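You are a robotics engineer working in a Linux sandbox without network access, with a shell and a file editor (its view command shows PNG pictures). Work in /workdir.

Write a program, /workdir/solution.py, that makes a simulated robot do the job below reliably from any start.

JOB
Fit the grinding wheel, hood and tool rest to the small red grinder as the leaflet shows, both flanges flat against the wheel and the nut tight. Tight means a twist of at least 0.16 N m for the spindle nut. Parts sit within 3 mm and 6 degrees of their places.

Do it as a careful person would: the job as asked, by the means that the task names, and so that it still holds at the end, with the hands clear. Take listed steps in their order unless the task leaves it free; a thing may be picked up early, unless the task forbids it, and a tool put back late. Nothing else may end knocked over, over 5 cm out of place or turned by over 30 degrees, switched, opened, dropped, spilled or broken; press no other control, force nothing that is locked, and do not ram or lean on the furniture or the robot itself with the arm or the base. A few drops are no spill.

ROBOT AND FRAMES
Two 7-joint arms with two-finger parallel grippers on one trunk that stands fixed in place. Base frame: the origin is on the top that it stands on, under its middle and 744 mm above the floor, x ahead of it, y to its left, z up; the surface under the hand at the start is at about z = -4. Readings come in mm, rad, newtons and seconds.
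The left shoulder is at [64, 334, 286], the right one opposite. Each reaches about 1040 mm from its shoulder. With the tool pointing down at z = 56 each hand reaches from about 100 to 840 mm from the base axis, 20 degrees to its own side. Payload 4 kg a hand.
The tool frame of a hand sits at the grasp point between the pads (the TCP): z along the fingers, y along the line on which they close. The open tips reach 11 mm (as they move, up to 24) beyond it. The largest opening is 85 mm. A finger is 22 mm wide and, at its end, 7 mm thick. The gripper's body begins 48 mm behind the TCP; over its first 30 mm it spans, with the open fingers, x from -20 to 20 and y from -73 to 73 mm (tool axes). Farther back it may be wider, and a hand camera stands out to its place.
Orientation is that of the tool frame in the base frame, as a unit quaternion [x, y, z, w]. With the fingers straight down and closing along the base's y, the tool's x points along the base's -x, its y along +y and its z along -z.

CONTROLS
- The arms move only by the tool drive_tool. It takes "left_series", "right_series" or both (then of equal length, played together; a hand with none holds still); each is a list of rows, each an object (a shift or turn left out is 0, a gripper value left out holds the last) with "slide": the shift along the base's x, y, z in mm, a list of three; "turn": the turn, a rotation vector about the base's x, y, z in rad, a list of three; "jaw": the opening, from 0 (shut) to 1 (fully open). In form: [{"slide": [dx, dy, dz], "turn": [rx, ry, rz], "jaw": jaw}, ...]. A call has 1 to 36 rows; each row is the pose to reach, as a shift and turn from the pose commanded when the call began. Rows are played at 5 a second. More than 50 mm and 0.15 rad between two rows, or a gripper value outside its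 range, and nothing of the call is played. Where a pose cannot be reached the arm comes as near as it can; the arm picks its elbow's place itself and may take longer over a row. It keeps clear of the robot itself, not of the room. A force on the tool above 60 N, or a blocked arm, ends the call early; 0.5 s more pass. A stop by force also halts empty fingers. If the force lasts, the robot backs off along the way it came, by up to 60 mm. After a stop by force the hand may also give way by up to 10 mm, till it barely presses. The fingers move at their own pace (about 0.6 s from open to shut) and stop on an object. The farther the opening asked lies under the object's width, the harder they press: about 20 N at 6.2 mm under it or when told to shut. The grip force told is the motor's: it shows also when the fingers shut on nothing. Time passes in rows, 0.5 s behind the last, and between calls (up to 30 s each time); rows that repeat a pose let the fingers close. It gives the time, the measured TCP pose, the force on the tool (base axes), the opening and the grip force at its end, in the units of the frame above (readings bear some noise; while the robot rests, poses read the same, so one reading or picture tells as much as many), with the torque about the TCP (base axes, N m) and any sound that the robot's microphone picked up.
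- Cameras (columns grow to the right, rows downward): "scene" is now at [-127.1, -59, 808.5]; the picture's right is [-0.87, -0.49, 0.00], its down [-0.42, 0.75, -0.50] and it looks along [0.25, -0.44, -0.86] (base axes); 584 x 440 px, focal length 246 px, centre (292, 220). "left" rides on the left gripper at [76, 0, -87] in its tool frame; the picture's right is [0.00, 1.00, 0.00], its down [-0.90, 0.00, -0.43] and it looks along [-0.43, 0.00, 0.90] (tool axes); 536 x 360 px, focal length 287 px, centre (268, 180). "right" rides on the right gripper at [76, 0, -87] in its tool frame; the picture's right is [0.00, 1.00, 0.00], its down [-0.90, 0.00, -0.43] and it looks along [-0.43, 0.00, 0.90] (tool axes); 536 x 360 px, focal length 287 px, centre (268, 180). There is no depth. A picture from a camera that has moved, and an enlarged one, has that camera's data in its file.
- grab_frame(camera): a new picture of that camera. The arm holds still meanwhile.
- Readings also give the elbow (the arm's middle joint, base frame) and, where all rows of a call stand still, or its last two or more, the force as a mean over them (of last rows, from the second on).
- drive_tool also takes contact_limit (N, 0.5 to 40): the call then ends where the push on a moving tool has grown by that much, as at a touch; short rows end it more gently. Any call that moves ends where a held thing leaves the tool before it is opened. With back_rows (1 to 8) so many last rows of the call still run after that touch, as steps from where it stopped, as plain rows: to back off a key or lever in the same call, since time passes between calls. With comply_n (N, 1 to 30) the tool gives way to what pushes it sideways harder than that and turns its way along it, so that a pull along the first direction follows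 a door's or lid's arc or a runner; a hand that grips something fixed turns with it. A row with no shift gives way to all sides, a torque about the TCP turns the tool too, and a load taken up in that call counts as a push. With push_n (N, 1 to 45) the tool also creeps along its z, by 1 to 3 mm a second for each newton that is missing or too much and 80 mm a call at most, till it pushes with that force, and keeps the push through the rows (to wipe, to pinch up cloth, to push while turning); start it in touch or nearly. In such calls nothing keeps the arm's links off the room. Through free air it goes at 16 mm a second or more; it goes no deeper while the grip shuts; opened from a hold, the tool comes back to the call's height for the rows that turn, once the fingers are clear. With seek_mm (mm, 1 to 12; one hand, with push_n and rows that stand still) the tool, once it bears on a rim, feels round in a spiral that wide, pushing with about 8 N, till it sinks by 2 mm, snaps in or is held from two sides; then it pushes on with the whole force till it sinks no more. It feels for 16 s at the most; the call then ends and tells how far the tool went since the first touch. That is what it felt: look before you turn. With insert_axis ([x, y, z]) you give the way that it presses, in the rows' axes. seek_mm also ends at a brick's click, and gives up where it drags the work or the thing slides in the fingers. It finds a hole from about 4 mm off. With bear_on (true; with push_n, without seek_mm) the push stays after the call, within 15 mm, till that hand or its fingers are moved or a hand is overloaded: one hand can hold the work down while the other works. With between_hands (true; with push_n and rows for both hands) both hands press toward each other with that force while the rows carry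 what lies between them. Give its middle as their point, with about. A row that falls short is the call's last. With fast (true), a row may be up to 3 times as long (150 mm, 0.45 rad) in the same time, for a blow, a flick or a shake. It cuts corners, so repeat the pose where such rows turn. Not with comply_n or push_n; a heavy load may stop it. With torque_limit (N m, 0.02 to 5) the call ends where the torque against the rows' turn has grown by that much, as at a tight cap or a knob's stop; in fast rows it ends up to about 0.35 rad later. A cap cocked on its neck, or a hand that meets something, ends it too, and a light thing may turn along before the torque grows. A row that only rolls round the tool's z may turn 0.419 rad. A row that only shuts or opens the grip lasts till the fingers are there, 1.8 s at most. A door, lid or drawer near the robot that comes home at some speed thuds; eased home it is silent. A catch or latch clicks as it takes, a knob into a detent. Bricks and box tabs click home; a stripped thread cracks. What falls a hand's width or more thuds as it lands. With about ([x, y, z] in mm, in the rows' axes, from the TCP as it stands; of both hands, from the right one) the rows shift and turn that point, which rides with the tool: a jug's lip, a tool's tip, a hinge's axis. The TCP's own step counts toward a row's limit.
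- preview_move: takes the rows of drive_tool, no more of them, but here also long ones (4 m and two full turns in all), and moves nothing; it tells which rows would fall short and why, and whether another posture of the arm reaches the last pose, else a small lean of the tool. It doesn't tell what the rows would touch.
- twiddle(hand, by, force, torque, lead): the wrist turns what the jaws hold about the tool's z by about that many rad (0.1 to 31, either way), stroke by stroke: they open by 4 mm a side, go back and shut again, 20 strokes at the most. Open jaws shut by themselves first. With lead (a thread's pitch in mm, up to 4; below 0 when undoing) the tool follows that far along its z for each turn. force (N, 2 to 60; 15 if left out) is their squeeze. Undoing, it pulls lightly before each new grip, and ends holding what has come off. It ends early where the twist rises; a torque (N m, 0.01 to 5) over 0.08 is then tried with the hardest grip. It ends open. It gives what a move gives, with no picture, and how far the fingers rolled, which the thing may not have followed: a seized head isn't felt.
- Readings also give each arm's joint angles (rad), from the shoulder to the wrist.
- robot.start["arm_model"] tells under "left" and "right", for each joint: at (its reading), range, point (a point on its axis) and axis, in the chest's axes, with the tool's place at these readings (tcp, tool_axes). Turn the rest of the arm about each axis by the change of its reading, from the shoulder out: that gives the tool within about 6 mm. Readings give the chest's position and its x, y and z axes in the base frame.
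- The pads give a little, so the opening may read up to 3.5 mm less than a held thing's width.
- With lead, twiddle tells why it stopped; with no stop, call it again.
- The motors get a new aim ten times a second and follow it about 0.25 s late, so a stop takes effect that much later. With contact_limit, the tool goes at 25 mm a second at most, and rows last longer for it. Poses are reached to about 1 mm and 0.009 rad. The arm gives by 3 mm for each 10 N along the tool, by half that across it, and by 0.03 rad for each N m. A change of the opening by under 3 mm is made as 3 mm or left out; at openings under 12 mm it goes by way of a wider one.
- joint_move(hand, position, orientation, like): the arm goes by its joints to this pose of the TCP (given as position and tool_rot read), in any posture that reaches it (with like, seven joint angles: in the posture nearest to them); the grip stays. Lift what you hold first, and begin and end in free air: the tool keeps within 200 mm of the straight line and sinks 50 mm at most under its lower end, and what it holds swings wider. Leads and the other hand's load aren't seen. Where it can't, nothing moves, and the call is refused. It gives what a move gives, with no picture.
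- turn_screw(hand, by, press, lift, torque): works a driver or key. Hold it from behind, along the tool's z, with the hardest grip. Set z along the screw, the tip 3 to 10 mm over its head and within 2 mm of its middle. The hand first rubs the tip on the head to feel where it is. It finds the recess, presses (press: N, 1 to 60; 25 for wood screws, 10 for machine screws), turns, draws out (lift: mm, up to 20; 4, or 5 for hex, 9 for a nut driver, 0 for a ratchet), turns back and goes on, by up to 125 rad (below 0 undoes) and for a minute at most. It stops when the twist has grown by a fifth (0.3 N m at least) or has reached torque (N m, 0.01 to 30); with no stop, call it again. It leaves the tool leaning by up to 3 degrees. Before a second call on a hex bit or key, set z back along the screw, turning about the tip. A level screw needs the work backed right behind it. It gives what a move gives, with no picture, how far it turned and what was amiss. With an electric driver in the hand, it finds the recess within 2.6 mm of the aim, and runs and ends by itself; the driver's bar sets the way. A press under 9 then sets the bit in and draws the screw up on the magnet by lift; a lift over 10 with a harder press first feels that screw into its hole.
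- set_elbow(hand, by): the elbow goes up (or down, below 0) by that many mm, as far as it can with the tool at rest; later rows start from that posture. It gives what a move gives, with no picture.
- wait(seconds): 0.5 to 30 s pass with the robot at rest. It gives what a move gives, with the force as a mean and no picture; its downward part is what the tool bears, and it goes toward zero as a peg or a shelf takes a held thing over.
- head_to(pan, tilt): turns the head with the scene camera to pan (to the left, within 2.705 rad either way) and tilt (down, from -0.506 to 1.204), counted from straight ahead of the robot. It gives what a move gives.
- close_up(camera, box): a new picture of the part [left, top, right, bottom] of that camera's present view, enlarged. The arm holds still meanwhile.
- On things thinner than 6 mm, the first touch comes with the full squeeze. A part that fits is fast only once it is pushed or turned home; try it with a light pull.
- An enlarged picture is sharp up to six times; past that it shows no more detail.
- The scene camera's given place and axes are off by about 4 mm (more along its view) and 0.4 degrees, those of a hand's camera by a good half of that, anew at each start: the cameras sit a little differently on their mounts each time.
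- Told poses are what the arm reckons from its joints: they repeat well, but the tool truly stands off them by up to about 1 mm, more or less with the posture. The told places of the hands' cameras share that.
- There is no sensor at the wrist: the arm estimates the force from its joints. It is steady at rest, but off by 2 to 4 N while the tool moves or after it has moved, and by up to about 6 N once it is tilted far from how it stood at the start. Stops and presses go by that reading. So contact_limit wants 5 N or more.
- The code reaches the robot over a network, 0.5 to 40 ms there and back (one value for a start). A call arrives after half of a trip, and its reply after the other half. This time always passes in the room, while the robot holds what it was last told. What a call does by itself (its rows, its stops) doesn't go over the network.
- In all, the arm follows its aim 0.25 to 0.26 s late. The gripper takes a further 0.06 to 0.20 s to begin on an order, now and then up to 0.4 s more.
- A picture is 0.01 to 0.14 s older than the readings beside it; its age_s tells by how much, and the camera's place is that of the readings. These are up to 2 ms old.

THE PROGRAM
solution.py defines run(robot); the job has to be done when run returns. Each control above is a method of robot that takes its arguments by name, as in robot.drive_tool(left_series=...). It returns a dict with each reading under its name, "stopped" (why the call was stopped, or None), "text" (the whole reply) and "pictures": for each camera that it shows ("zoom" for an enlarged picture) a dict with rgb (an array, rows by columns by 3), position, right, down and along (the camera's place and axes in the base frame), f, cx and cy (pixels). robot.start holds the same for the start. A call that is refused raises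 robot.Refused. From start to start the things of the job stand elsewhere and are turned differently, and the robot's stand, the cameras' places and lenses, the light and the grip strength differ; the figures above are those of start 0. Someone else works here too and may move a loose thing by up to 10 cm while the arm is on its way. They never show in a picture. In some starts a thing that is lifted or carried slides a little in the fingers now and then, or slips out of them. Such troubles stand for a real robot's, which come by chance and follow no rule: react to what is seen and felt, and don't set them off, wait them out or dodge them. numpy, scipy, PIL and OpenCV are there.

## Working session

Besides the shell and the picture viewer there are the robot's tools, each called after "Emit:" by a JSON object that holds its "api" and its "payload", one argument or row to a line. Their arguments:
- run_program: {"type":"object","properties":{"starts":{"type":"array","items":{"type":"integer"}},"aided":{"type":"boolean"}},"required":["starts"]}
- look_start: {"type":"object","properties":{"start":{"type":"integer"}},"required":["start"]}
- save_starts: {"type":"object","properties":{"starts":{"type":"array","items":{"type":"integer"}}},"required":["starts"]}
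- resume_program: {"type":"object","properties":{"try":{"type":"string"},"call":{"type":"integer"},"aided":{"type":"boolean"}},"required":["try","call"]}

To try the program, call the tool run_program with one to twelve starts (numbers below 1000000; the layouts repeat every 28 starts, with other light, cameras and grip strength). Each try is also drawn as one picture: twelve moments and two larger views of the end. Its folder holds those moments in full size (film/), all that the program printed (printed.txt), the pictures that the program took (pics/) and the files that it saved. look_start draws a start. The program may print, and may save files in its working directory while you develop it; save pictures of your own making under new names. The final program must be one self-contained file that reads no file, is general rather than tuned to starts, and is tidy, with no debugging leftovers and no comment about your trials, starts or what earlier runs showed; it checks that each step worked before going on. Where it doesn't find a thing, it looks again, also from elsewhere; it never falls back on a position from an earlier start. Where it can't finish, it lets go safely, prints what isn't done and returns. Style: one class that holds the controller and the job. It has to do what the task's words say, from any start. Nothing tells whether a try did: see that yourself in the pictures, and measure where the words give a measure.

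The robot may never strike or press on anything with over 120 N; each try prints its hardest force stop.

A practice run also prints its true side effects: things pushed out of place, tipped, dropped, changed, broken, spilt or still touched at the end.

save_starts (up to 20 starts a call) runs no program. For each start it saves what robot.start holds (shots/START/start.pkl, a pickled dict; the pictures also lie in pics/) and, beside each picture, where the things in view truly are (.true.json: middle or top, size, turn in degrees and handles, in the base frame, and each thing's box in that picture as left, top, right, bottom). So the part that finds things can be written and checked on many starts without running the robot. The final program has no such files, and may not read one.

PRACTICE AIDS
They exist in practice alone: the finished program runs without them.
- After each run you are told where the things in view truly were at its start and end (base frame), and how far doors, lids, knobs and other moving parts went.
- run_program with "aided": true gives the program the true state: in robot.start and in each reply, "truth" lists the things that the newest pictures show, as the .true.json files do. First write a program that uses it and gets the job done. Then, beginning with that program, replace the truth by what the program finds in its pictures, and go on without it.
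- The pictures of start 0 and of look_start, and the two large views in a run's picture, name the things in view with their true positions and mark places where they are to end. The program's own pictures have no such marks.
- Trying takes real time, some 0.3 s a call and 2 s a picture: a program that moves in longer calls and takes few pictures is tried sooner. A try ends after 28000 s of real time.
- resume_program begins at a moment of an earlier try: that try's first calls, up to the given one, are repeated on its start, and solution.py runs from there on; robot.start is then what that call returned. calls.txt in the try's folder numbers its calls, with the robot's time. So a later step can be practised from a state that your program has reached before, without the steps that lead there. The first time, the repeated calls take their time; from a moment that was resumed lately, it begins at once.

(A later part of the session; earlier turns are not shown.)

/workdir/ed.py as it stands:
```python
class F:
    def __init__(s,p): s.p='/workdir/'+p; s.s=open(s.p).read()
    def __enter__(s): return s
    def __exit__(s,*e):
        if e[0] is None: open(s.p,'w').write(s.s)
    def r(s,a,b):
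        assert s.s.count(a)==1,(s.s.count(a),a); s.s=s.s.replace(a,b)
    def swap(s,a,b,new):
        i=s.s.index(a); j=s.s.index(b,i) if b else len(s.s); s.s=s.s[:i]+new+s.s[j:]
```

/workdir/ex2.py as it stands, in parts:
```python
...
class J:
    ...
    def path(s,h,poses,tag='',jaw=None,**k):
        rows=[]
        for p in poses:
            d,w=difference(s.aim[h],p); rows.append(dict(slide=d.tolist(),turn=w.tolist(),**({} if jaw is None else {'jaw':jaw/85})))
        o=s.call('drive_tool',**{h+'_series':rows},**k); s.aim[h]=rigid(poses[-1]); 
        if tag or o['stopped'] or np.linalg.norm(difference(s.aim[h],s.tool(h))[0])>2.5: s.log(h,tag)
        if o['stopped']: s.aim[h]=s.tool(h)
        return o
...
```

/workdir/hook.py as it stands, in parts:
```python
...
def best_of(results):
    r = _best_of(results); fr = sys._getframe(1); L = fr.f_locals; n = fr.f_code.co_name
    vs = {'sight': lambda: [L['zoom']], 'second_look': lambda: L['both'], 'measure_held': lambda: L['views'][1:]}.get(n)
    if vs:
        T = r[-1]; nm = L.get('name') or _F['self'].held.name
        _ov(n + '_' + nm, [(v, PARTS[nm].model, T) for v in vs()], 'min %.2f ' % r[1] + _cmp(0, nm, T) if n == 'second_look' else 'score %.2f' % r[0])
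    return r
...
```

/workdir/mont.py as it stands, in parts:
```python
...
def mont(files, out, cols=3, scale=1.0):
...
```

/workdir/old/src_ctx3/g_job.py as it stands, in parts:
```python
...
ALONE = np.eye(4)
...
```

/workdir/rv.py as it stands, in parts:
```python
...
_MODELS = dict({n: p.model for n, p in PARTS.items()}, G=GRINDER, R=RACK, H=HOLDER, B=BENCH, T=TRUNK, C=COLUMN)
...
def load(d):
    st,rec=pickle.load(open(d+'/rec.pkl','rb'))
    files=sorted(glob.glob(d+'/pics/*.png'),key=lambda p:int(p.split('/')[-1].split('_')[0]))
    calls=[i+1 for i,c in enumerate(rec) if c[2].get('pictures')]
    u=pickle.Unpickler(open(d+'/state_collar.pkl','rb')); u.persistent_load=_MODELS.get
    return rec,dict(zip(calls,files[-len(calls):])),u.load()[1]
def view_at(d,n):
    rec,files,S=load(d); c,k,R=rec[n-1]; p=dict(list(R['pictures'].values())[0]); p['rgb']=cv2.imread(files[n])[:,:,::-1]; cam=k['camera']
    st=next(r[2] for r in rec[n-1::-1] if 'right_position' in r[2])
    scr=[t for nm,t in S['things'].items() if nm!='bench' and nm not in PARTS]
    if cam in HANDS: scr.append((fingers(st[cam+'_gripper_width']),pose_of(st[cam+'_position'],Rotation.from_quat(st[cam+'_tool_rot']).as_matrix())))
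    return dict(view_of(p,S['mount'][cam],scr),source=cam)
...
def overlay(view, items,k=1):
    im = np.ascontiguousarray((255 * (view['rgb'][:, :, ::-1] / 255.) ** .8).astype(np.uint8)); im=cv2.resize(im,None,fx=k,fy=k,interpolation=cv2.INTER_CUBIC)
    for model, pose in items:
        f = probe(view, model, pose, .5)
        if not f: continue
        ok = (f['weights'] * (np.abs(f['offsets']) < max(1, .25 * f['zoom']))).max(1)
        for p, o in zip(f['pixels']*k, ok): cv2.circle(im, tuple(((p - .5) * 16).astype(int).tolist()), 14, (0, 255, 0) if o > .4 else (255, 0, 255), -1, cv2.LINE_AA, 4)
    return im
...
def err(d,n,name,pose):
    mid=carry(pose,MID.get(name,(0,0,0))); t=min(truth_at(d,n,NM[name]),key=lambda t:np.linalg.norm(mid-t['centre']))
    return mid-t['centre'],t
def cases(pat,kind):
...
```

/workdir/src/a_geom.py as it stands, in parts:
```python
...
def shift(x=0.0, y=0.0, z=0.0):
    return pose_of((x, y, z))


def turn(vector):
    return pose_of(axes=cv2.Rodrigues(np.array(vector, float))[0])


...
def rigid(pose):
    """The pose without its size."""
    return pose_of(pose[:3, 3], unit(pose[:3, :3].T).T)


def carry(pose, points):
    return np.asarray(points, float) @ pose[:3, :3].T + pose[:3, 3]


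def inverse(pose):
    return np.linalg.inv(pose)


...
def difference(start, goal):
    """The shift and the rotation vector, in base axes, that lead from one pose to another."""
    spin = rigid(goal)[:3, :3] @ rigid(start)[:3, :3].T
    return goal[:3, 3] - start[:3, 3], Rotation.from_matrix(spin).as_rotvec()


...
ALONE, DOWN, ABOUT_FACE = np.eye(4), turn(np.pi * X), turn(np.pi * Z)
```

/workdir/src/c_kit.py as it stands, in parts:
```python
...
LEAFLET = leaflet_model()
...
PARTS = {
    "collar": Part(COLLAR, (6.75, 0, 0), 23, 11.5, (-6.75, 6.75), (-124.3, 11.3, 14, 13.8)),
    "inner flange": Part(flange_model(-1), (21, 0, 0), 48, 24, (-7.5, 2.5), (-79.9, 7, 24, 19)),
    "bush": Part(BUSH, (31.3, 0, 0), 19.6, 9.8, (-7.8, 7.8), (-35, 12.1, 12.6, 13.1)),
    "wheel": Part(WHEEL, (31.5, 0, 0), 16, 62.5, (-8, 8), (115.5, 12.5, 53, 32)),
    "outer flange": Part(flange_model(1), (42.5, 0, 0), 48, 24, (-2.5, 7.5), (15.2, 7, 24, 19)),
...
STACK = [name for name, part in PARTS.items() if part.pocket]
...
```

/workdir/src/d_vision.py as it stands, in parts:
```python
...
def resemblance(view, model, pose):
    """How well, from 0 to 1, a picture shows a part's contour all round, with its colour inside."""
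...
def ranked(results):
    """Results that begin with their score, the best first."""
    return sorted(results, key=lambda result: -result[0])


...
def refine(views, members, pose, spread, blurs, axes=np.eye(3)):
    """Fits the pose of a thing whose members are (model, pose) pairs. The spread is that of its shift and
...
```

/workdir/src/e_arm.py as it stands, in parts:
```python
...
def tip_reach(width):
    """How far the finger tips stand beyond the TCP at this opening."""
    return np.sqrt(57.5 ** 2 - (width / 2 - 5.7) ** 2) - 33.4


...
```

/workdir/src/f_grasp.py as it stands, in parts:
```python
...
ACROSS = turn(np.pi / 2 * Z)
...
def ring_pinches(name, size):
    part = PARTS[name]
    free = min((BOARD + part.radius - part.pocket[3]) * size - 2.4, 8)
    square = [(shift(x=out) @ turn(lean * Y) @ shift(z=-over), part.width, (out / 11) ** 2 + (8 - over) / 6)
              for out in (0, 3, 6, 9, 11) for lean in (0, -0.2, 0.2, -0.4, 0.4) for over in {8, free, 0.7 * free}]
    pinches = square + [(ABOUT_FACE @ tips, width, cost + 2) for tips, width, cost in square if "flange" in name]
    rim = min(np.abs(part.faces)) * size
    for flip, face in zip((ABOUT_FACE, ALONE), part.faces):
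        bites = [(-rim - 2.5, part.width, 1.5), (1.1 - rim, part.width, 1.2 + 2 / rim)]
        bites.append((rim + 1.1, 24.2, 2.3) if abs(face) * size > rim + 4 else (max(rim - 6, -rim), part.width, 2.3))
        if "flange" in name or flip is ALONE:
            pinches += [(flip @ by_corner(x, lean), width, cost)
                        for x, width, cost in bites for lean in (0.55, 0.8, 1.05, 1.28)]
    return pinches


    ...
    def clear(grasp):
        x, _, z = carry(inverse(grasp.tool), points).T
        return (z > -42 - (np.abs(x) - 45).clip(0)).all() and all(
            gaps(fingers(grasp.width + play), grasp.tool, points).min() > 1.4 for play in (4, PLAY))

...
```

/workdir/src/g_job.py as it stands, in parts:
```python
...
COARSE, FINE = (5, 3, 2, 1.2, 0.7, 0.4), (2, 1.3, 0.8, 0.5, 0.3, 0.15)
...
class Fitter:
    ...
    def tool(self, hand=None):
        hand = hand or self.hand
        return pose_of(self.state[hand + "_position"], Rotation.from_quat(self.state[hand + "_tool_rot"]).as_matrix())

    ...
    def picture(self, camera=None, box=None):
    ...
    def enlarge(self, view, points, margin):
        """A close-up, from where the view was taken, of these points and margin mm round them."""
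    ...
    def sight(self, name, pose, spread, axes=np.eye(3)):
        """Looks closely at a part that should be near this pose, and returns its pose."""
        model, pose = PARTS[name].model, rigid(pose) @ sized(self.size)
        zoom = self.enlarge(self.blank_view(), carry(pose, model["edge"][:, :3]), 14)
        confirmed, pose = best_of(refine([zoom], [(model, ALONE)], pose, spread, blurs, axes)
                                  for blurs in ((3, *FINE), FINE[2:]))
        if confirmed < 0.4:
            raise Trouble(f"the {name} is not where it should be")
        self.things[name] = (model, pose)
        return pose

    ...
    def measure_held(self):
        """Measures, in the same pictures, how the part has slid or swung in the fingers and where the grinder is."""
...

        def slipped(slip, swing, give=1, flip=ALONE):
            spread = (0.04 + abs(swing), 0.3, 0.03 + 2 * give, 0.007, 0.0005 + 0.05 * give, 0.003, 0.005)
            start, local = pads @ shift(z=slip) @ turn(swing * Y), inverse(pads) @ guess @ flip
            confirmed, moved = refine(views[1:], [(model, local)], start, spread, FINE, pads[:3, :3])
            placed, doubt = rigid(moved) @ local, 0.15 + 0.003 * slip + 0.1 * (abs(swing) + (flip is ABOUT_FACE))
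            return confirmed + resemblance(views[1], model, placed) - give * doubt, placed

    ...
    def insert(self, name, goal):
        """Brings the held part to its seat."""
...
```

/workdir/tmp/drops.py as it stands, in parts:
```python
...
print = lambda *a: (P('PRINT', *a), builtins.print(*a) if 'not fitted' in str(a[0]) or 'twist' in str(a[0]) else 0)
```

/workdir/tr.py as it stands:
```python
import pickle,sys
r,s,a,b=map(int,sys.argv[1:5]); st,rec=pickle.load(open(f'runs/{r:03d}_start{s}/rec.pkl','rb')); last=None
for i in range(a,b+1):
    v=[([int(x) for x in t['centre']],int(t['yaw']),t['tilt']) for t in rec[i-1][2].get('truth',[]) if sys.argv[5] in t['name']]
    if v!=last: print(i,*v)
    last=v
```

```bash
cd /workdir && cp -r src old/src_ctx11a && python - <<'EOF'
from ed import F
with F('src/g_job.py') as f:
    f.swap('''        def slipped(slip, swing, give=1, flip=ALONE):''','''        confirmed, pose = best
''','''        def slipped(slip, swing=0, cant=0, give=1, flip=ALONE):
            spread = (0.04 + abs(swing), 0.3, 0.03 + 2 * give, 0.007 + abs(cant), 0.0005 + 0.05 * give, 0.003, 0.005)
            start, local = pads @ shift(z=slip) @ turn(swing * Y + cant * X), inverse(pads) @ guess @ flip
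            confirmed, moved = refine(views[1:], [(model, local)], start, spread, FINE, pads[:3, :3])
            doubt = 0.15 + 0.003 * slip + abs(cant) + 0.1 * (abs(swing) + (flip is ABOUT_FACE))
            return confirmed + resemblance(views[1], model, rigid(moved) @ local) - give * doubt, rigid(moved) @ local

        swings = [0] if name in STACK else (0, -0.12, 0.12)
        best = best_of([slipped(0, give=0), slipped(0, flip=ABOUT_FACE)]
                       + [slipped(slip, swing) for slip in range(0, 28, 4) for swing in swings])
        if best[0] < 1.2:
            turns = [(swing, 0) for swing in np.linspace(-1.5, 1.5, 16)] + [(0, cant) for cant in swings[1:]]
            best = best_of([best] + [slipped(slip, *angles) for slip in (0, 6, 12) for angles in turns])
''')
with F('src/f_grasp.py') as f:
    f.r('''    rim = min(np.abs(part.faces)) * size
''','''    pinches += [(shift(np.mean(part.faces) * size, 0, over) @ ACROSS, np.ptp(part.faces), 4) for over in (-3, 3)]
    rim = min(np.abs(part.faces)) * size
''')
EOF
cat > tmp/t.py <<'EOF'
import sys; sys.path.insert(0,'/workdir')
import rv; from rv import *
import dev
rv._MODELS['L']=LEAFLET
_b=dev.best_of; B=[]
def bo(r): r=_b(r); B.append(round(r[0],2)); return r
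dev.best_of=bo
ims=[]
for d,n,make,a in cases(sys.argv[1],'measure_held'):
    f=make(); name=f.held.name
    if name in STACK: continue
    B.clear(); f.remeasure_grinder=lambda v:0; g=f.tool()@f.held.pose
    try: f.measure_held(); t=''
    except Trouble as e: t=str(e)
    p=f.tool()@f.held.pose
    if len(B)>1:
        print(d[5:],n,name,B,difference(g,p)[1]@f.tool()[:3,:3],err(d,n,name,g)[0],err(d,n,name,p)[0],t)
        ims.append(overlay(view_at(d,n+2),[(PARTS[name].model,p)]))
mont(ims[:9],'tmp/m.png',3,1)
EOF
time python tmp/t.py 'runs/0[456]*'
```

```text
043_start115 472 tool rest [np.float64(0.61), np.float64(1.27)] [-0.01 -1.21 -0.01] [-0.62 21.02  2.25] [-1.76 -1.72 -2.84] the tool rest is the wrong way round in the fingers
043_start87 433 tool rest [np.float64(0.63), np.float64(1.39)] [ 0.01 -1.17  0.  ] [ 1.32 21.34  4.17] [-0.25 -1.06  0.79] the tool rest is the wrong way round in the fingers
052_start74 577 hood [np.float64(1.18), np.float64(1.18)] [-0.01 -0.03  0.  ] [-1.28  1.35 -0.86] [-1.16  1.07  1.81] Traceback (most recent call last):
  File "/workdir/tmp/t.py", line 9, in <module>
    for d,n,make,a in cases(sys.argv[1],'measure_held'):
                      ~~~~~^^^^^^^^^^^^^^^^^^^^^^^^^^^^
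  File "/workdir/rv.py", line 49, in cases
    u=pickle.Unpickler(open(d+'/cases.pkl','rb')); u.persistent_load=_MODELS.get; rec,files,_=load(d)
                                                                                              ~~~~^^^
  File "/workdir/rv.py", line 10, in load
    u=pickle.Unpickler(open(d+'/state_collar.pkl','rb')); u.persistent_load=_MODELS.get
                       ~~~~^^^^^^^^^^^^^^^^^^^^^^^^^^^^
FileNotFoundError: [Errno 2] No such file or directory: 'runs/053_start92/state_collar.pkl'

real	1m31.133s
user	1m29.971s
sys	0m0.583s
```

View /workdir/tmp/m.png

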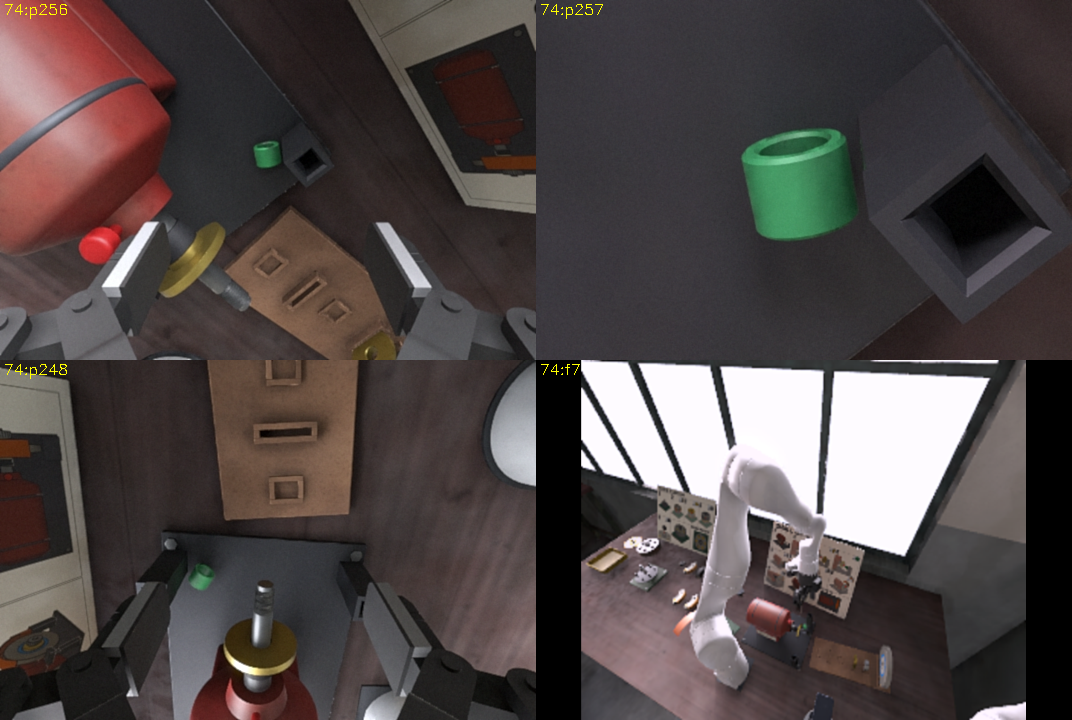

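```bash
cd /workdir && time python tmp/t.py 'runs/060*'
```

```text
060_start136 626 hood [np.float64(0.78), np.float64(1.0)] [-0.01 -1.1   0.01] [ 3.67 -1.55 10.41] [38.5  -1.91 60.08] the hood is the wrong way round in the fingers
060_start140 655 hood [np.float64(1.18), np.float64(1.18)] [ 0.   -0.03 -0.  ] [ 0.9  -0.21  0.4 ] [ 0.96 -0.58  2.16] 
real	0m27.160s
user	0m27.194s
sys	0m0.144s
```

```bash
cd /workdir && cat > tmp/t2.py <<'EOF'
import sys; sys.path.insert(0,'/workdir')
import rv; from rv import *
rv._MODELS['L']=LEAFLET
d,n,make,a=[c for c in cases('runs/060_start136','measure_held') if c[1]==626][0]
self=make(); name,tool='hood',self.tool()
model, guess = PARTS[name].model, tool @ self.held.pose
wide = self.picture()
views = [wide, self.enlarge(wide, carry(guess, model["edge"][:, :3]), 20)]
pads = tool @ shift(z=tip_reach(self.held.width) - 7) @ turn(np.arctan2(-tool[2, 0], -tool[2, 2]) * Y)
print(err(d,n+2,name,guess))
R=[]
for slip in (0,6,12):
  for cant in (-.2,-.12,.12,.2):
    for swing in (-.2,0,.2):
        spread = (0.04 + abs(swing), 0.3, 2, 0.007 + abs(cant), 0.05, 0.003, 0.005)
        start, local = pads @ shift(z=slip) @ turn(swing * Y + cant * X), inverse(pads) @ guess
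        c, moved = refine(views[1:], [(model, local)], start, spread, FINE, pads[:3, :3]); p=rigid(moved)@local
        r=resemblance(views[1], model, p); R.append((c+r,p,(slip,cant,swing,round(c,2),round(r,2))))
R=ranked(R)[:6]
for s,p,x in R: print(x,difference(guess,p)[1]@pads[:3,:3],err(d,n+2,name,p)[0])
mont([overlay(views[1],[(model,p)]) for s,p,x in R],'tmp/m.png',3,1)
EOF
python tmp/t2.py; python tr.py 60 136 612 630 'wheel hood'
```

```text
(array([ 3.67, -1.55, 10.41]), {'name': 'wheel hood', 'centre': [195.0, -598.0, 141.0], 'size': [31.0, 126.0, 125.0], 'yaw': -94.0, 'tilt': 10, 'foot_top_z': [72.0, 210.0]})
(0, 0.12, 0, np.float64(0.6), np.float64(0.63)) [0.15 0.06 0.  ] [ 3.71 -1.22  6.11]
(0, 0.12, 0.2, np.float64(0.67), np.float64(0.56)) [0.15 0.09 0.01] [ 3.78 -0.56  6.4 ]
(0, 0.2, 0.2, np.float64(0.62), np.float64(0.56)) [0.14 0.09 0.01] [ 3.82 -0.77  6.65]
(0, 0.2, 0, np.float64(0.54), np.float64(0.56)) [ 0.15  0.06 -0.  ] [ 3.7  -1.34  6.13]
(6, 0.12, 0, np.float64(0.55), np.float64(0.5)) [ 0.16 -0.    0.  ] [ 3.69 -1.25  4.9 ]
(6, 0.2, 0, np.float64(0.54), np.float64(0.5)) [ 0.16 -0.    0.  ] [ 3.69 -1.25  4.93]
612 ([431, -122, 8], -44, 44)
619 ([432, -121, 40], -44, 44)
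620 ([432, -121, 188], -44, 44)
621 ([432, -121, 188], -44, 43)
622 ([431, -122, 188], -44, 43)
624 ([305, -534, 132], -81, 17)
625 ([195, -598, 142], -94, 10)
626 ([195, -598, 141], -94, 10)
629 ([195, -598, 220], -94, 10)
```

View /workdir/tmp/m.png

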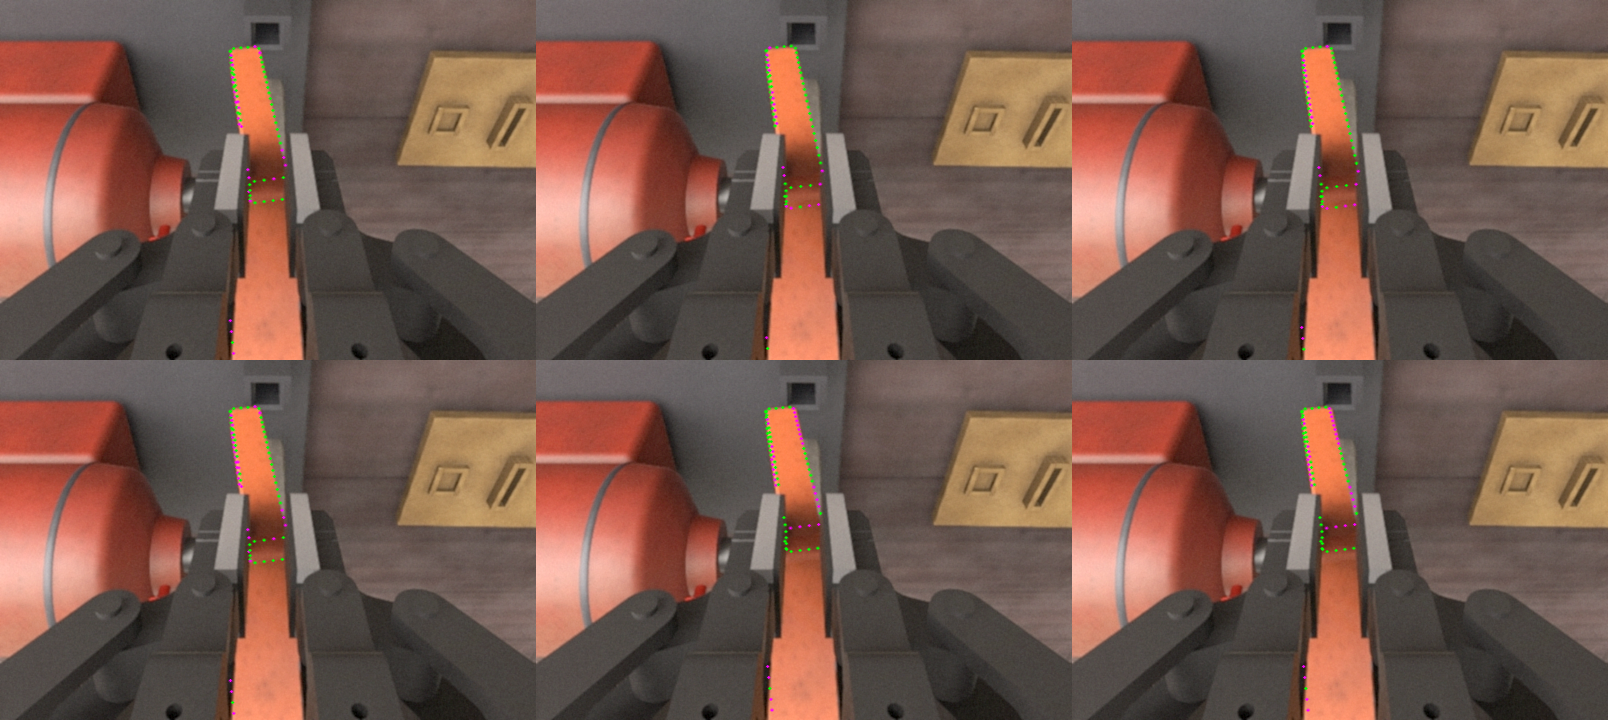

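```bash
cd /workdir && python - <<'EOF'
from ed import F
with F('src/g_job.py') as f:
    f.r('''            doubt = 0.15 + 0.003 * slip + abs(cant) + 0.1 * (abs(swing) + (flip is ABOUT_FACE))
            return confirmed + resemblance(views[1], model, rigid(moved) @ local) - give * doubt, rigid(moved) @ local
''','''            placed, doubt = rigid(moved) @ local, 0.15 + 0.003 * slip + 0.1 * (abs(swing) + (flip is ABOUT_FACE))
            return confirmed + resemblance(views[1], model, placed) - give * doubt, placed
''')
EOF
python tmp/t.py 'runs/060_start136'; grep -E 'PRINT|DROP|text.*(60 N|overload|force on the tool (was|rose|went)|block)' runs/060_start138/log.txt | cut -c1-220 | head -40; echo; grep -E 'OFF (hood|tool)|PRINT|DROP' runs/060_start140/log.txt | cut -c1-150; python tr.py 60 140 600 900 'tool rest' | tail -12;  python tr.py 60 140 600 900 'wheel hood' | tail -3; grep 'note grinder' runs/060_start140/log.txt | tail -1
```

```text
060_start136 626 hood [np.float64(0.78), np.float64(1.06)] [ 0.14  0.06 -0.04] [ 3.67 -1.55 10.41] [ 3.71 -1.2   6.11] 
 102   164 DROP collar [235.6  28.6  80.8]
 104   166 PRINT the collar has slipped
 133   222 PRINT the collar is not where it should be
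 193   311 DROP inner flange [232.   -9.7  81.3]
 195   313 PRINT the inner flange has slipped
 226   350 PRINT the inner flange has slipped
 612   894 DROP tool rest [286.5 421.2 100.2]
 614   896 PRINT the tool rest has slipped
 646   973 PRINT the tool rest has slipped
 745  1201 PRINT the tool rest has slipped
 746  1202 PRINT the tool rest has slipped
 781  1288 PRINT the tool rest has slipped
 782  1291 PRINT the tool rest has slipped
 859  1483 PRINT the tool rest is the wrong way round in the fingers
 921  1634 PRINT the tool rest has slipped
 922  1635 PRINT the tool rest has slipped
 956  1719 PRINT stopped in row 14 (right hand): the force on the tool passed its limit at 72 N (the readings are from after the stop); the commanded pose is now the measured one
 998  1834 PRINT stopped (right hand): the held thing left the tool; the commanded pose is now the measured one
1035  1937 PRINT joint_move was refused: it found no way there; nothing moved

  98   160 DROP collar [ 133.2 -600.2   60.8]
 100   162 PRINT the collar has slipped
 182   261 DROP bush [  85.1 -676.3   66.6]
 184   263 PRINT the bush has slipped
 239   344 PRINT the wheel has slipped
 297   422 DROP outer flange [  78.7 -711.8   76.7]
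 299   424 PRINT the outer flange has slipped
 665   968 OFF hood 1.1 0.028 [-0.2 -0.1 -1.7]
 672   975 PRINT the tool rest is not where it should be
 716  1072 PRINT the tool rest is not where it should be
 770  1183 PRINT the tool rest has slipped
 847  1347 PRINT the tool rest is not where it should be
 869  1380 OFF tool rest 1.4 0.064 [ 1.3 -0.7 -0. ]
 876  1385 OFF hood 4.8 0.024 [ 1.2 -4.3 -1.5]
826 ([175, -505, 215], -70, 13)
827 ([143, -517, 221], -95, 6)
828 ([143, -518, 114], -95, 6)
831 ([144, -519, 94], -95, 2)
832 ([144, -518, 91], -95, 3)
834 ([144, -518, 95], -95, 2)
837 ([145, -517, 94], -94, 2)
838 ([144, -517, 91], -94, 2)
839 ([143, -517, 88], -95, 3)
840 ([142, -517, 74], -95, 3)
841 ([141, -517, 73], -95, 3)
842 ([140, -517, 68], -91, 0)
659 ([240, -526, 100], -95, 1)
660 ([241, -526, 101], -95, 1)
662 ([239, -526, 99], -95, 2)
  50    67 note grinder [ 221.5 -493.4   92.2] y-94.9 t0.0 k0.971 Traceback (most recent call last):
  File "/workdir/tr.py", line 4, in <module>
    v=[([int(x) for x in t['centre']],int(t['yaw']),t['tilt']) for t in rec[i-1][2].get('truth',[]) if sys.argv[5] in t['name']]
                                                                        ~~~^^^^^
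IndexError: list index out of range
Traceback (most recent call last):
  File "/workdir/tr.py", line 4, in <module>
    v=[([int(x) for x in t['centre']],int(t['yaw']),t['tilt']) for t in rec[i-1][2].get('truth',[]) if sys.argv[5] in t['name']]
                                                                        ~~~^^^^^
IndexError: list index out of range
```

```bash
cd /workdir && awk '$1>=610' runs/060_start138/log.txt | grep -E 'PLAN|PRINT|note|held|push|OFF' | sed 's/  */ /g; s/k1.000//; s/k0.9..//' | cut -c1-175
```

```text
 614 896 PRINT the tool rest has slipped
 634 927 note tool rest [225.2 407.8 21.2] y11.3 t65.7  ERR [ 0.8 -0.8 -2.2] true [245.0, 412.0, 14.0] yaw 11.0 tilt 66
 634 927 PLAN tool rest left REGRASP [365.7 43.6 22.8] y-135.0 t67.0  w9 c2.2 tips [11.3 1.6 -4.7] z [-1. -0.3 -0. ] x [-0.3 1. -0. ] tilts 29 27
 646 973 text drive_tool ['stopped in row 8 (left hand): the held thing left the tool; the commanded pose is now the measured one']
 646 973 PRINT the tool rest has slipped
 688 1051 note tool rest [217.7 473.9 25.4] y85.6 t63.2  ERR [ 0.9 0.3 -0.9] true [230.0, 458.0, 16.0] yaw 87.0 tilt 63
 688 1051 PLAN tool rest left REGRASP [362. 63.7 22.8] y45.0 t67.0  w9 c2.4 tips [-14.8 10.5 -4.7] z [ 0.9 0.5 -0. ] x [ 0.5 -0.9 0. ] tilts 27 37
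 708 1113 PLAN tool rest left REGRASP [350.9 28.7 48.3] y45.0 t0.0  w30 c0.4 tips [ 12. 0. -15.8] z [ 0.7 0. -0.7] x [-0.7 0. -0.7] tilts 22 45
 727 1171 PLAN tool rest right final w46 c0.0 tips [ 0. 4.4 -20.2] z [ 0. 0.3 -1. ] x [0. 1. 0.3] tilts 15 15
 745 1201 text drive_tool ['stopped in row 6 (right hand): the held thing left the tool; the commanded pose is now the measured one']
 745 1201 PRINT the tool rest has slipped
 746 1202 PRINT the tool rest has slipped
 766 1231 note tool rest [400.8 -14. 12.8] y46.0 t76.6  ERR [-1.2 1.4 -2.5] true [386.0, 0.0, 10.0] yaw 46.0 tilt 76
 766 1231 PLAN tool rest right REGRASP [373.4 116. 48.3] y180.0 t0.0  w46 c0.4 tips [ -0. -6.5 -14.5] z [ 0. -0.9 -0.5] x [ 0. 0.5 -0.9] tilts 17 60
 781 1288 text drive_tool ['stopped in row 19 (right hand): the held thing left the tool; the commanded pose is now the measured one']
 781 1288 PRINT the tool rest has slipped
 782 1291 PRINT the tool rest has slipped
 802 1320 note tool rest [239.6 81.5 13.8] y-63.8 t74.6  ERR [ 0.4 0.2 -2.3] true [259.0, 91.0, 10.0] yaw -64.0 tilt 76
 802 1320 PLAN tool rest right REGRASP [366.6 12.9 14.9] y45.0 t77.3  w9 c2.4 tips [20.6 -3.5 -4.7] z [-0.3 -1. 0. ] x [ 1. -0.3 0. ] tilts 21 20
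 822 1387 PLAN tool rest right REGRASP [367.6 -85.6 48.3] y0.0 t0.0  w46 c0.4 tips [ -0. -3.5 -15.8] z [ 0. -0.7 -0.7] x [ 0. 0.7 -0.7] tilts 32 45
 841 1451 PLAN tool rest right final w46 c0.0 tips [ 0. 4.4 -20.2] z [ 0. 0.3 -1. ] x [0. 1. 0.3] tilts 15 15
 859 1483 fit 174 measure_held_tool rest share 0.72 122 [154.6 143.9 139.6] y86.9 t16.4  f561 score 1.24
 859 1483 !! measure_held the tool rest is the wrong way round in the fingers 
 859 1483 PRINT the tool rest is the wrong way round in the fingers
 884 1531 note tool rest [ 15.4 156.6 13.4] y-89.7 t73.5  ERR [ 0.3 -0.3 -3.1] true [37.0, 157.0, 10.0] yaw -90.0 tilt 76
 884 1531 PLAN tool rest right REGRASP [350.9 28.7 48.3] y180.0 t0.0  w46 c0.4 tips [ -0. -3.5 -15.8] z [ 0. -0.7 -0.7] x [ 0. 0.7 -0.7] tilts 28 45
 904 1603 PLAN tool rest right final w46 c0.2 tips [ 0. 0. -14.8] z [ 0. -0. -1.] x [0. 1. 0.] tilts 0 0
 921 1634 text drive_tool ['stopped in row 5 (right hand): the held thing left the tool; the commanded pose is now the measured one']
 921 1634 PRINT the tool rest has slipped
 922 1635 PRINT the tool rest has slipped
 942 1668 note tool rest [ 95.6 217.9 13.2] y104.8 t76.7  ERR [-0.9 -0.8 -2. ] true [75.0, 213.0, 10.0] yaw 105.0 tilt 76
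 942 1668 PLAN tool rest right REGRASP [366.6 44.5 14.9] y135.0 t77.3  w46 c0.7 tips [-0. -4.8 -2.5] z [ 0. -1. 0.3] x [-0. -0.3 -1. ] tilts 28 28
 956 1719 PRINT stopped in row 14 (right hand): the force on the tool passed its limit at 72 N (the readings are from after the stop); the commanded pose is now the measured o
 981 1765 note tool rest [ 71.8 155.9 16.2] y89.8 t76.0  ERR [-2.4 -1.1 0.7] true [52.0, 157.0, 10.0] yaw 90.0 tilt 76
 981 1765 PLAN tool rest right REGRASP [373.2 133. 48.3] y180.0 t0.0  w46 c0.2 tips [-0. -9.5 -9.3] z [ 0. -0.9 -0.5] x [ 0. 0.5 -0.9] tilts 16 60
 998 1834 text joint_move ['heard: thud', 'stops so far: 1, the hardest at 72 N', 'stopped (right hand): the held thing left the tool; the commanded pose is now the measured o
 998 1834 !! by_joints stopped (right hand): the held thing left the tool; the commanded pose is now the measured one 
 998 1834 PRINT stopped (right hand): the held thing left the tool; the commanded pose is now the measured one
1018 1864 note tool rest [392.3 200. 12.7] y140.9 t76.1  ERR [-0.7 -1.3 -2.8] true [379.0, 184.0, 10.0] yaw 141.0 tilt 76
1018 1864 PLAN tool rest right REGRASP [133.4 56. 48.3] y-135.0 t0.0  w46 c0.2 tips [ -0. -10.6 -6.6] z [-0. -1. -0.3] x [-0. -0.3 1. ] tilts 1 75
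1035 1937 PRINT joint_move was refused: it found no way there; nothing moved
1065 2012 note tool rest [ 25.7 156.4 15.6] y-89.6 t73.9  ERR [-1.4 -0.6 -0.7] true [49.0, 157.0, 10.0] yaw -90.0 tilt 76
1065 2012 PLAN tool rest right REGRASP [ 50. 156.2 48.3] y-135.0 t0.0  w46 c0.2 tips [ -0. -7.8 -11.6] z [ 0. -0.7 -0.7] x [ 0. 0.7 -0.7] tilts 29 45
1084 2078 PLAN tool rest right final w46 c0.0 tips [ 0. 4.4 -20.2] z [-0. 0.3 -1. ] x [-0. -1. -0.3] tilts 15 15
1104 2124 fit 229 measure_held_tool rest share 0.60 166 [149.3 144. 139.1] y-93.4 t0.4  f500 score 1.36
1104 2124 held tool rest [-0.8 -0.2 -0. ] ERR [-0.5 -0.9 -0.7] true [150.0, 145.0, 117.0] yaw -94.0 tilt 2 G [230.8 170.2 92.9] y-93.0 t0.0 
1107 2130 push True [-0. 0.4 0.1] F [3. 2.3 8.6] ERR [-0. 0. -0.3] true [151.0, 144.0, 69.0] yaw -93.0 tilt 2
1112 2134 OFF tool rest 1.7 0.000 [-0.1 1.7 -0. ]
1112 2134 note tool rest [150.6 144. 91.4] y-93.0 t0.0  ERR [-1.4 0. -0.4] true [152.0, 144.0, 69.0] yaw -93.0 tilt 0
1119 2140 OFF hood 3.8 0.016 [ 0.9 -3.5 -0.7]
1119 2140 note hood [229.2 139.9 92.9] y-93.0 t0.0  ERR [ 2.3 -0.3 2.1] true [249.0, 139.0, 100.0] yaw -93.0 tilt 3
```

```bash
cd /workdir && awk '$1>=665' runs/060_start140/log.txt | grep -E 'PLAN|PRINT|note|held|push|OFF|fit.*sight' | sed 's/  */ /g; s/k1.000//; s/k0.9..//' | cut -c1-175
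```

```text
 665 968 fit 106 sight_hood share 0.82 128 [ 217.9 -523.7 90.5] y-95.1 t1.6  f418 score 0.82
 665 968 OFF hood 1.1 0.028 [-0.2 -0.1 -1.7]
 665 968 note hood [ 218. -523.9 92.2] y-94.8 t0.0  ERR [1.6 0.2 2.6] true [239.0, -526.0, 99.0] yaw -95.0 tilt 2
 665 968 PLAN tool rest right final w31 c1.6 tips [ 19.9 0. -21.9] z [-0.3 -0. -1. ] x [ 1. 0. -0.3] tilts 15 15
 670 974 fit 107 sight_tool rest share 0.46 188 [ 338.6 -305.2 45.2] y15.5 t1.6  f1110 score 0.46
 672 975 fit 108 sight_tool rest share 0.09 228 [ 340.3 -302.2 45.1] y6.0 t1.2  f753 score 0.09
 672 975 PRINT the tool rest is not where it should be
 692 1004 note tool rest [ 373.1 -220.1 14.2] y-30.9 t74.0  ERR [ 0.6 0.2 -0.2] true [384.0, -201.0, 8.0] yaw 149.0 tilt 75
 692 1004 PLAN tool rest right REGRASP [ 349.9 -198.3 46.6] y0.0 t0.0  w47 c0.2 tips [-0. -9.5 -9.4] z [ 0. -0.9 -0.5] x [ 0. 0.5 -0.9] tilts 14 60
 697 1038 fit 117 sight_tool rest share 0.52 215 [ 372.5 -220.5 14.4] y-30.9 t74.0  f979 score 0.52
 699 1039 fit 118 sight_tool rest share 0.71 216 [ 372. -221.1 14.5] y-30.9 t72.4  f679 score 0.71
 711 1064 PLAN tool rest right final w47 c0.2 tips [ -0. -2.8 -14.5] z [-0. -0.3 -1. ] x [-0. -1. 0.3] tilts 15 15
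 716 1072 fit 119 sight_tool rest share 0.03 138 [ 344.5 -197.2 48.8] y-0.7 t0.2  f1423 score 0.03
 716 1072 PRINT the tool rest is not where it should be
 736 1102 note tool rest [ 350.2 -147.1 10.7] y179.8 t74.0  ERR [ 0.1 -1.6 -3.8] true [350.0, -168.0, 8.0] yaw 180.0 tilt 76
 736 1102 PLAN tool rest right REGRASP [288.5 -82.6 46.6] y-135.0 t0.0  w47 c0.4 tips [ -0. -0.3 -16.4] z [-0. -0.5 -0.9] x [-0. -0.9 0.5] tilts 44 30
 741 1132 fit 128 sight_tool rest share 0.72 166 [ 350.6 -148.1 11.3] y180.0 t72.3  f1384 score 0.72
 743 1133 fit 129 sight_tool rest share 0.58 134 [ 349.9 -148.5 11.6] y-179.3 t72.9  f948 score 0.58
 755 1157 PLAN tool rest right final w47 c0.2 tips [ -0. -2.8 -14.5] z [-0. -0.3 -1. ] x [-0. -1. 0.3] tilts 15 15
 760 1162 fit 130 sight_tool rest share 0.88 144 [290.6 -85.1 45. ] y-134.9 t0.5  f1433 score 0.88
 762 1163 fit 131 sight_tool rest share 0.85 142 [291.5 -86. 45.4] y-134.9 t1.5  f972 score 0.85
 770 1183 text drive_tool ['heard: thud', 'stopped in row 11 (right hand): the held thing left the tool; the commanded pose is now the measured one']
 770 1183 PRINT the tool rest has slipped
 790 1210 note tool rest [ 248.3 -289.9 20.7] y124.3 t68.1  ERR [ 0.6 -0. 0. ] true [267.0, -280.0, 12.0] yaw 124.0 tilt 67
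 790 1210 PLAN tool rest right REGRASP [ 314. -106.5 12.5] y-135.0 t77.3  w47 c1.2 tips [ 0. -5.1 -1. ] z [-0. 0.9 0.4] x [-0. 0.4 -0.9] tilts 48 35
 795 1245 fit 140 sight_tool rest share 0.73 181 [ 248.9 -289.1 21.7] y124.1 t68.1  f956 score 0.73
 797 1247 fit 141 sight_tool rest share 0.66 179 [ 248.8 -289.1 22. ] y124.2 t67.9  f665 score 0.66
 810 1275 PLAN tool rest right final w47 c0.2 tips [ 0. 9.5 -9.4] z [-0. 0.9 -0.5] x [-0. -0.5 -0.9] tilts 17 60
 815 1280 fit 142 sight_tool rest share 0.78 162 [ 313.1 -105.6 13.8] y-134.5 t78.0  f1031 score 0.78
 817 1281 fit 143 sight_tool rest share 0.66 164 [ 313.4 -105.9 13.7] y-134.3 t78.3  f674 score 0.66
 830 1320 fit 144 measure_held_tool rest share 0.62 147 [ 138.2 -517.5 136.6] y-94.8 t4.1  f428 score 1.37
 830 1320 held tool rest [-1.8 0.4 8.3] ERR [-3.1 0.4 -0.8] true [143.0, -518.0, 114.0] yaw -95.0 tilt 6 G [ 222.9 -492.5 92.2] y-94.6 t0.0 
 833 1325 push False [ 0.2 0.8 23.1] F [-0.4 -2.8 15.9] ERR [-2.9 0.6 -0.5] true [144.0, -518.0, 91.0] yaw -95.0 tilt 3
 836 1326 fit 145 measure_held_tool rest share 0.64 108 [ 140.4 -516.6 118.4] y-94.9 t3.5  f435 score 1.46
 836 1326 held tool rest [-2. 1.1 7.9] ERR [-2.1 1.5 0. ] true [144.0, -518.0, 95.0] yaw -95.0 tilt 2 G [ 223.5 -492.2 92.2] y-94.6 t0.0 
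 842 1343 text drive_tool ['the right tool went since the first touch: [-2.5, -0.7, -5.2]', 'stopped in row 5 (right hand): it sank and bears again, or is held from two sides;
 842 1343 push True [ 1.4 -6.1 0.2] F [-0.8 0.3 2.4] ERR [-1.2 1.2 -0.1] true [140.0, -517.0, 68.0] yaw -91.0 tilt 0
 847 1347 fit 146 sight_tool rest share 0.34 117 [ 143.7 -517.4 90.8] y-94.2 t0.0  f702 score 0.34
 847 1347 PRINT the tool rest is not where it should be
 867 1376 note tool rest [ 140. -517.2 89.4] y-91.1 t0.0  ERR [-0. -0.2 -2. ] true [140.0, -517.0, 68.0] yaw -91.0 tilt 0
 869 1380 fit 155 sight_tool rest share 0.75 160 [ 139.9 -517.9 90.8] y-90.9 t0.0  f1038 score 0.75
 869 1380 OFF tool rest 1.4 0.064 [ 1.3 -0.7 -0. ]
 869 1380 note tool rest [ 140.7 -516.7 90.8] y-94.6 t0.0  ERR [ 0.7 0.3 -0.7] true [140.0, -517.0, 68.0] yaw -91.0 tilt 0
 876 1385 fit 156 sight_hood share 0.84 146 [ 216.7 -524. 90.7] y-95.0 t1.3  f873 score 0.84
 876 1385 OFF hood 4.8 0.024 [ 1.2 -4.3 -1.5]
 876 1385 note hood [ 221. -523.1 92.2] y-94.6 t0.0  ERR [4.6 1. 2.6] true [239.0, -526.0, 99.0] yaw -95.0 tilt 2
```

```bash
cd /workdir && cat sl.py | head -30; cat > tmp/s5.py <<'EOF'
import pickle,sys,numpy as np
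from scipy.spatial.transform import Rotation as R
np.set_printoptions(suppress=True,precision=0)
r,s,a,b=sys.argv[1:5]; nm=sys.argv[5]
rec=pickle.load(open(f'/workdir/runs/{int(r):03d}_start{s}/rec.pkl','rb'))[1]
for i in range(int(a),int(b)):
    c,k,S=rec[i-1]
    if 'right_position' not in S: continue
    h=k.get('hand') or ('left' if 'left_series' in k else 'right')
    T=[t for t in S.get('truth',[]) if t['name']==nm]; M=R.from_quat(S[h+'_tool_rot']).as_matrix(); p=np.array(S[h+'_position'])
    print(i,c[:5],len(k.get(h+'_series',[])),'t%.0f'%S['time_s'],p,'tilt %.0f'%np.degrees(np.arccos(-M[2,2])),'F',np.array(S[h+'_contact_force']),'w',S[h+'_gripper_width'],'g',S[h+'_finger_force'],*( [(np.array(T[0]['centre'])-p)@M,T[0]['tilt']] if T else []))
EOF
python tmp/s5.py 60 138 735 747 'tool rest'; python tmp/s5.py 60 138 774 783 'tool rest';  python tmp/s5.py 60 138 912 923 'tool rest'; python tmp/s5.py 60 138 950 958 'tool rest'
```

```text
import pickle,sys,glob,numpy as np,re
# sl.py 'runs/033*' : carries and slips
for d in sorted(glob.glob(sys.argv[1])):
    rec=pickle.load(open(d+'/rec.pkl','rb'))[1]; L=open(d+'/log.txt').read().split('\n'); out=[]
    for l in L:
        m=re.match(r'\s*(\d+)\s+\d+ !! (\S+) the (.*) has (slipped|swung)',l)
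        if not m: continue
        n=int(m[1]); 
        while rec[n-1][0]!='drive_tool': n-=1
        c,k,R=rec[n-1]; h='left' if 'left_series' in k else 'right'
        g=next(i for i in range(n-1,0,-1) if rec[i][0]=='drive_tool' and rec[i][1].get(h+'_series',[{}])[0].get('jaw')==0)
        prev=next(r[2] for r in rec[n-2::-1] if 'time_s' in r[2] and h+'_position' in r[2])
        print(d[5:],n,m[3],m[2],'dt %.1f'%(R['time_s']-rec[g][2]['time_s']),np.round(R[h+'_position']),'from',np.round(rec[g][2][h+'_position']),'w %.1f>%.1f'%(rec[g][2][h+'_gripper_width'],R[h+'_gripper_width']),'g%.0f'%rec[g][2][h+'_finger_force'],'F',np.round(R[h+'_contact_force']),'thud'*('thud' in R['text']))
735 set_e 0 t1188 [286. -50. 406.] tilt 0 F [ 1. -0.  1.] w 84.7 g 0.0 [102.   1. 380.] 0
736 drive 12 t1191 [376.   4. 174.] tilt 15 F [-1.  0.  1.] w 85.1 g 0.0 [ -4.   1. 153.] 0
737 drive 1 t1191 [376.   4. 175.] tilt 15 F [-1.  0.  1.] w 85.1 g 0.2 [ -4.   0. 153.] 0
739 drive 3 t1193 [359.  21.  92.] tilt 15 F [-0. -0.  2.] w 56.1 g 0.1 [-6.  0. 67.] 0
741 drive 1 t1194 [361.  20.  92.] tilt 16 F [-0.  0.  1.] w 56.1 g 0.2 [-4.  0. 68.] 0
742 drive 2 t1196 [352.  28.  48.] tilt 16 F [-1.  0.  2.] w 56.1 g 0.1 [-4.  1. 22.] 0
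743 drive 1 t1197 [352.  28.  48.] tilt 16 F [-1.  0.  2.] w 45.1 g 23.7 [-4.  1. 22.] 0
744 drive 5 t1199 [352.  28.  81.] tilt 16 F [ 1. -0. -1.] w 45.1 g 23.9 [-4.  0. 22.] 0
745 drive 10 t1201 [353.  29. 152.] tilt 16 F [-0.  1.  1.] w 9.7 g 2.4 [-81.   2. 125.] 76
746 drive 1 t1202 [352.  29. 153.] tilt 16 F [-0.  1.  0.] w 0.0 g 17.9 [-82.   3. 125.] 76
774 drive 1 t1268 [407. -19.  67.] tilt 15 F [-1.  0.  1.] w 56.1 g 0.0 [12. -0. 62.] 76
775 drive 2 t1270 [397. -10.  23.] tilt 15 F [-1.  1.  1.] w 56.1 g 0.0 [11. -0. 17.] 76
776 drive 1 t1271 [397. -10.  23.] tilt 15 F [-2.  1.  1.] w 45.5 g 24.0 [11. -0. 17.] 76
777 drive 5 t1273 [398. -11.  56.] tilt 15 F [-0. -0. -1.] w 45.5 g 24.2 [11.  0. 17.] 76
778 drive 4 t1274 [398. -11. 107.] tilt 15 F [-1.  1. -2.] w 45.5 g 23.7 [11.  0. 17.] 76
779 set_e 0 t1276 [397. -11. 108.] tilt 15 F [-1.  1. -1.] w 45.5 g 23.1 [12.  0. 17.] 76
780 drive 36 t1284 [297.  -1.  84.] tilt 33 F [ 0.  1. -0.] w 45.5 g 23.5 [12. -0. 17.] 78
781 drive 36 t1288 [298.  31.  86.] tilt 43 F [-1.  1.  1.] w 35.2 g 0.1 [-27.  13. 100.] 76
782 drive 12 t1291 [297.  31. 247.] tilt 43 F [-1.  0.  1.] w 0.0 g 19.1 [  5. 117. 217.] 76
912 drive 3 t1616 [352.  26. 100.] tilt 1 F [0. 2. 1.] w 56.1 g 0.1 [-1.  0. 74.] 0
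914 drive 1 t1617 [352.  26.  98.] tilt 1 F [1. 2. 1.] w 56.1 g 0.1 [-1.  0. 72.] 0
915 drive 2 t1619 [351.  26.  53.] tilt 1 F [-0.  1.  2.] w 56.1 g 0.0 [-1. -1. 27.] 0
916 drive 1 t1621 [351.  26.  53.] tilt 1 F [-0.  1.  3.] w 45.5 g 23.8 [-0. -1. 27.] 0
917 drive 5 t1622 [351.  26.  86.] tilt 1 F [-0.  2. -0.] w 45.5 g 23.7 [ 0. -1. 27.] 0
918 drive 9 t1625 [351.  26. 209.] tilt 1 F [ 1.  0. -0.] w 45.5 g 23.7 [ 0.  0. 27.] 0
919 set_e 0 t1626 [351.  25. 208.] tilt 1 F [1. 0. 0.] w 45.5 g 23.5 [ 0.  0. 27.] 0
920 drive 33 t1633 [150. 144. 208.] tilt 0 F [ 2.  0. -0.] w 45.5 g 23.8 [ 1. -0. 40.] 1
921 drive 5 t1634 [150. 145. 144.] tilt 0 F [1. 1. 0.] w 30.4 g 2.6 [-72. -64. 133.] 84
922 drive 1 t1635 [150. 145. 144.] tilt 0 F [1. 1. 0.] w 0.0 g 17.8 [-78. -63. 135.] 76
950 drive 1 t1706 [ 67. 211.  67.] tilt 27 F [1. 1. 1.] w 55.2 g 0.0 [19.  0. 55.] 76
951 drive 2 t1709 [ 87. 215.  27.] tilt 27 F [-0. -1.  1.] w 55.2 g 0.1 [18.  1. 10.] 76
952 drive 1 t1710 [ 86. 215.  27.] tilt 27 F [-0. -1.  1.] w 45.5 g 23.8 [18.  1. 10.] 76
953 drive 5 t1712 [ 86. 215.  60.] tilt 27 F [ 0.  0. -1.] w 45.5 g 23.5 [18.  1. 10.] 76
954 drive 14 t1714 [ 86. 215. 139.] tilt 27 F [-0. -0. -0.] w 45.5 g 23.2 [18. -0. 10.] 76
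955 set_e 0 t1716 [ 86. 215. 139.] tilt 27 F [ 1. -0. -0.] w 45.5 g 24.0 [19. -0.  9.] 76
956 drive 28 t1719 [180. 182. 144.] tilt 23 F [-4.  2. -3.] w 45.5 g 23.6 [19.  1. 10.] 81
957 drive 5 t1721 [181. 182. 209.] tilt 23 F [1. 0. 0.] w 45.5 g 23.8 [19.  0. 10.] 81
```

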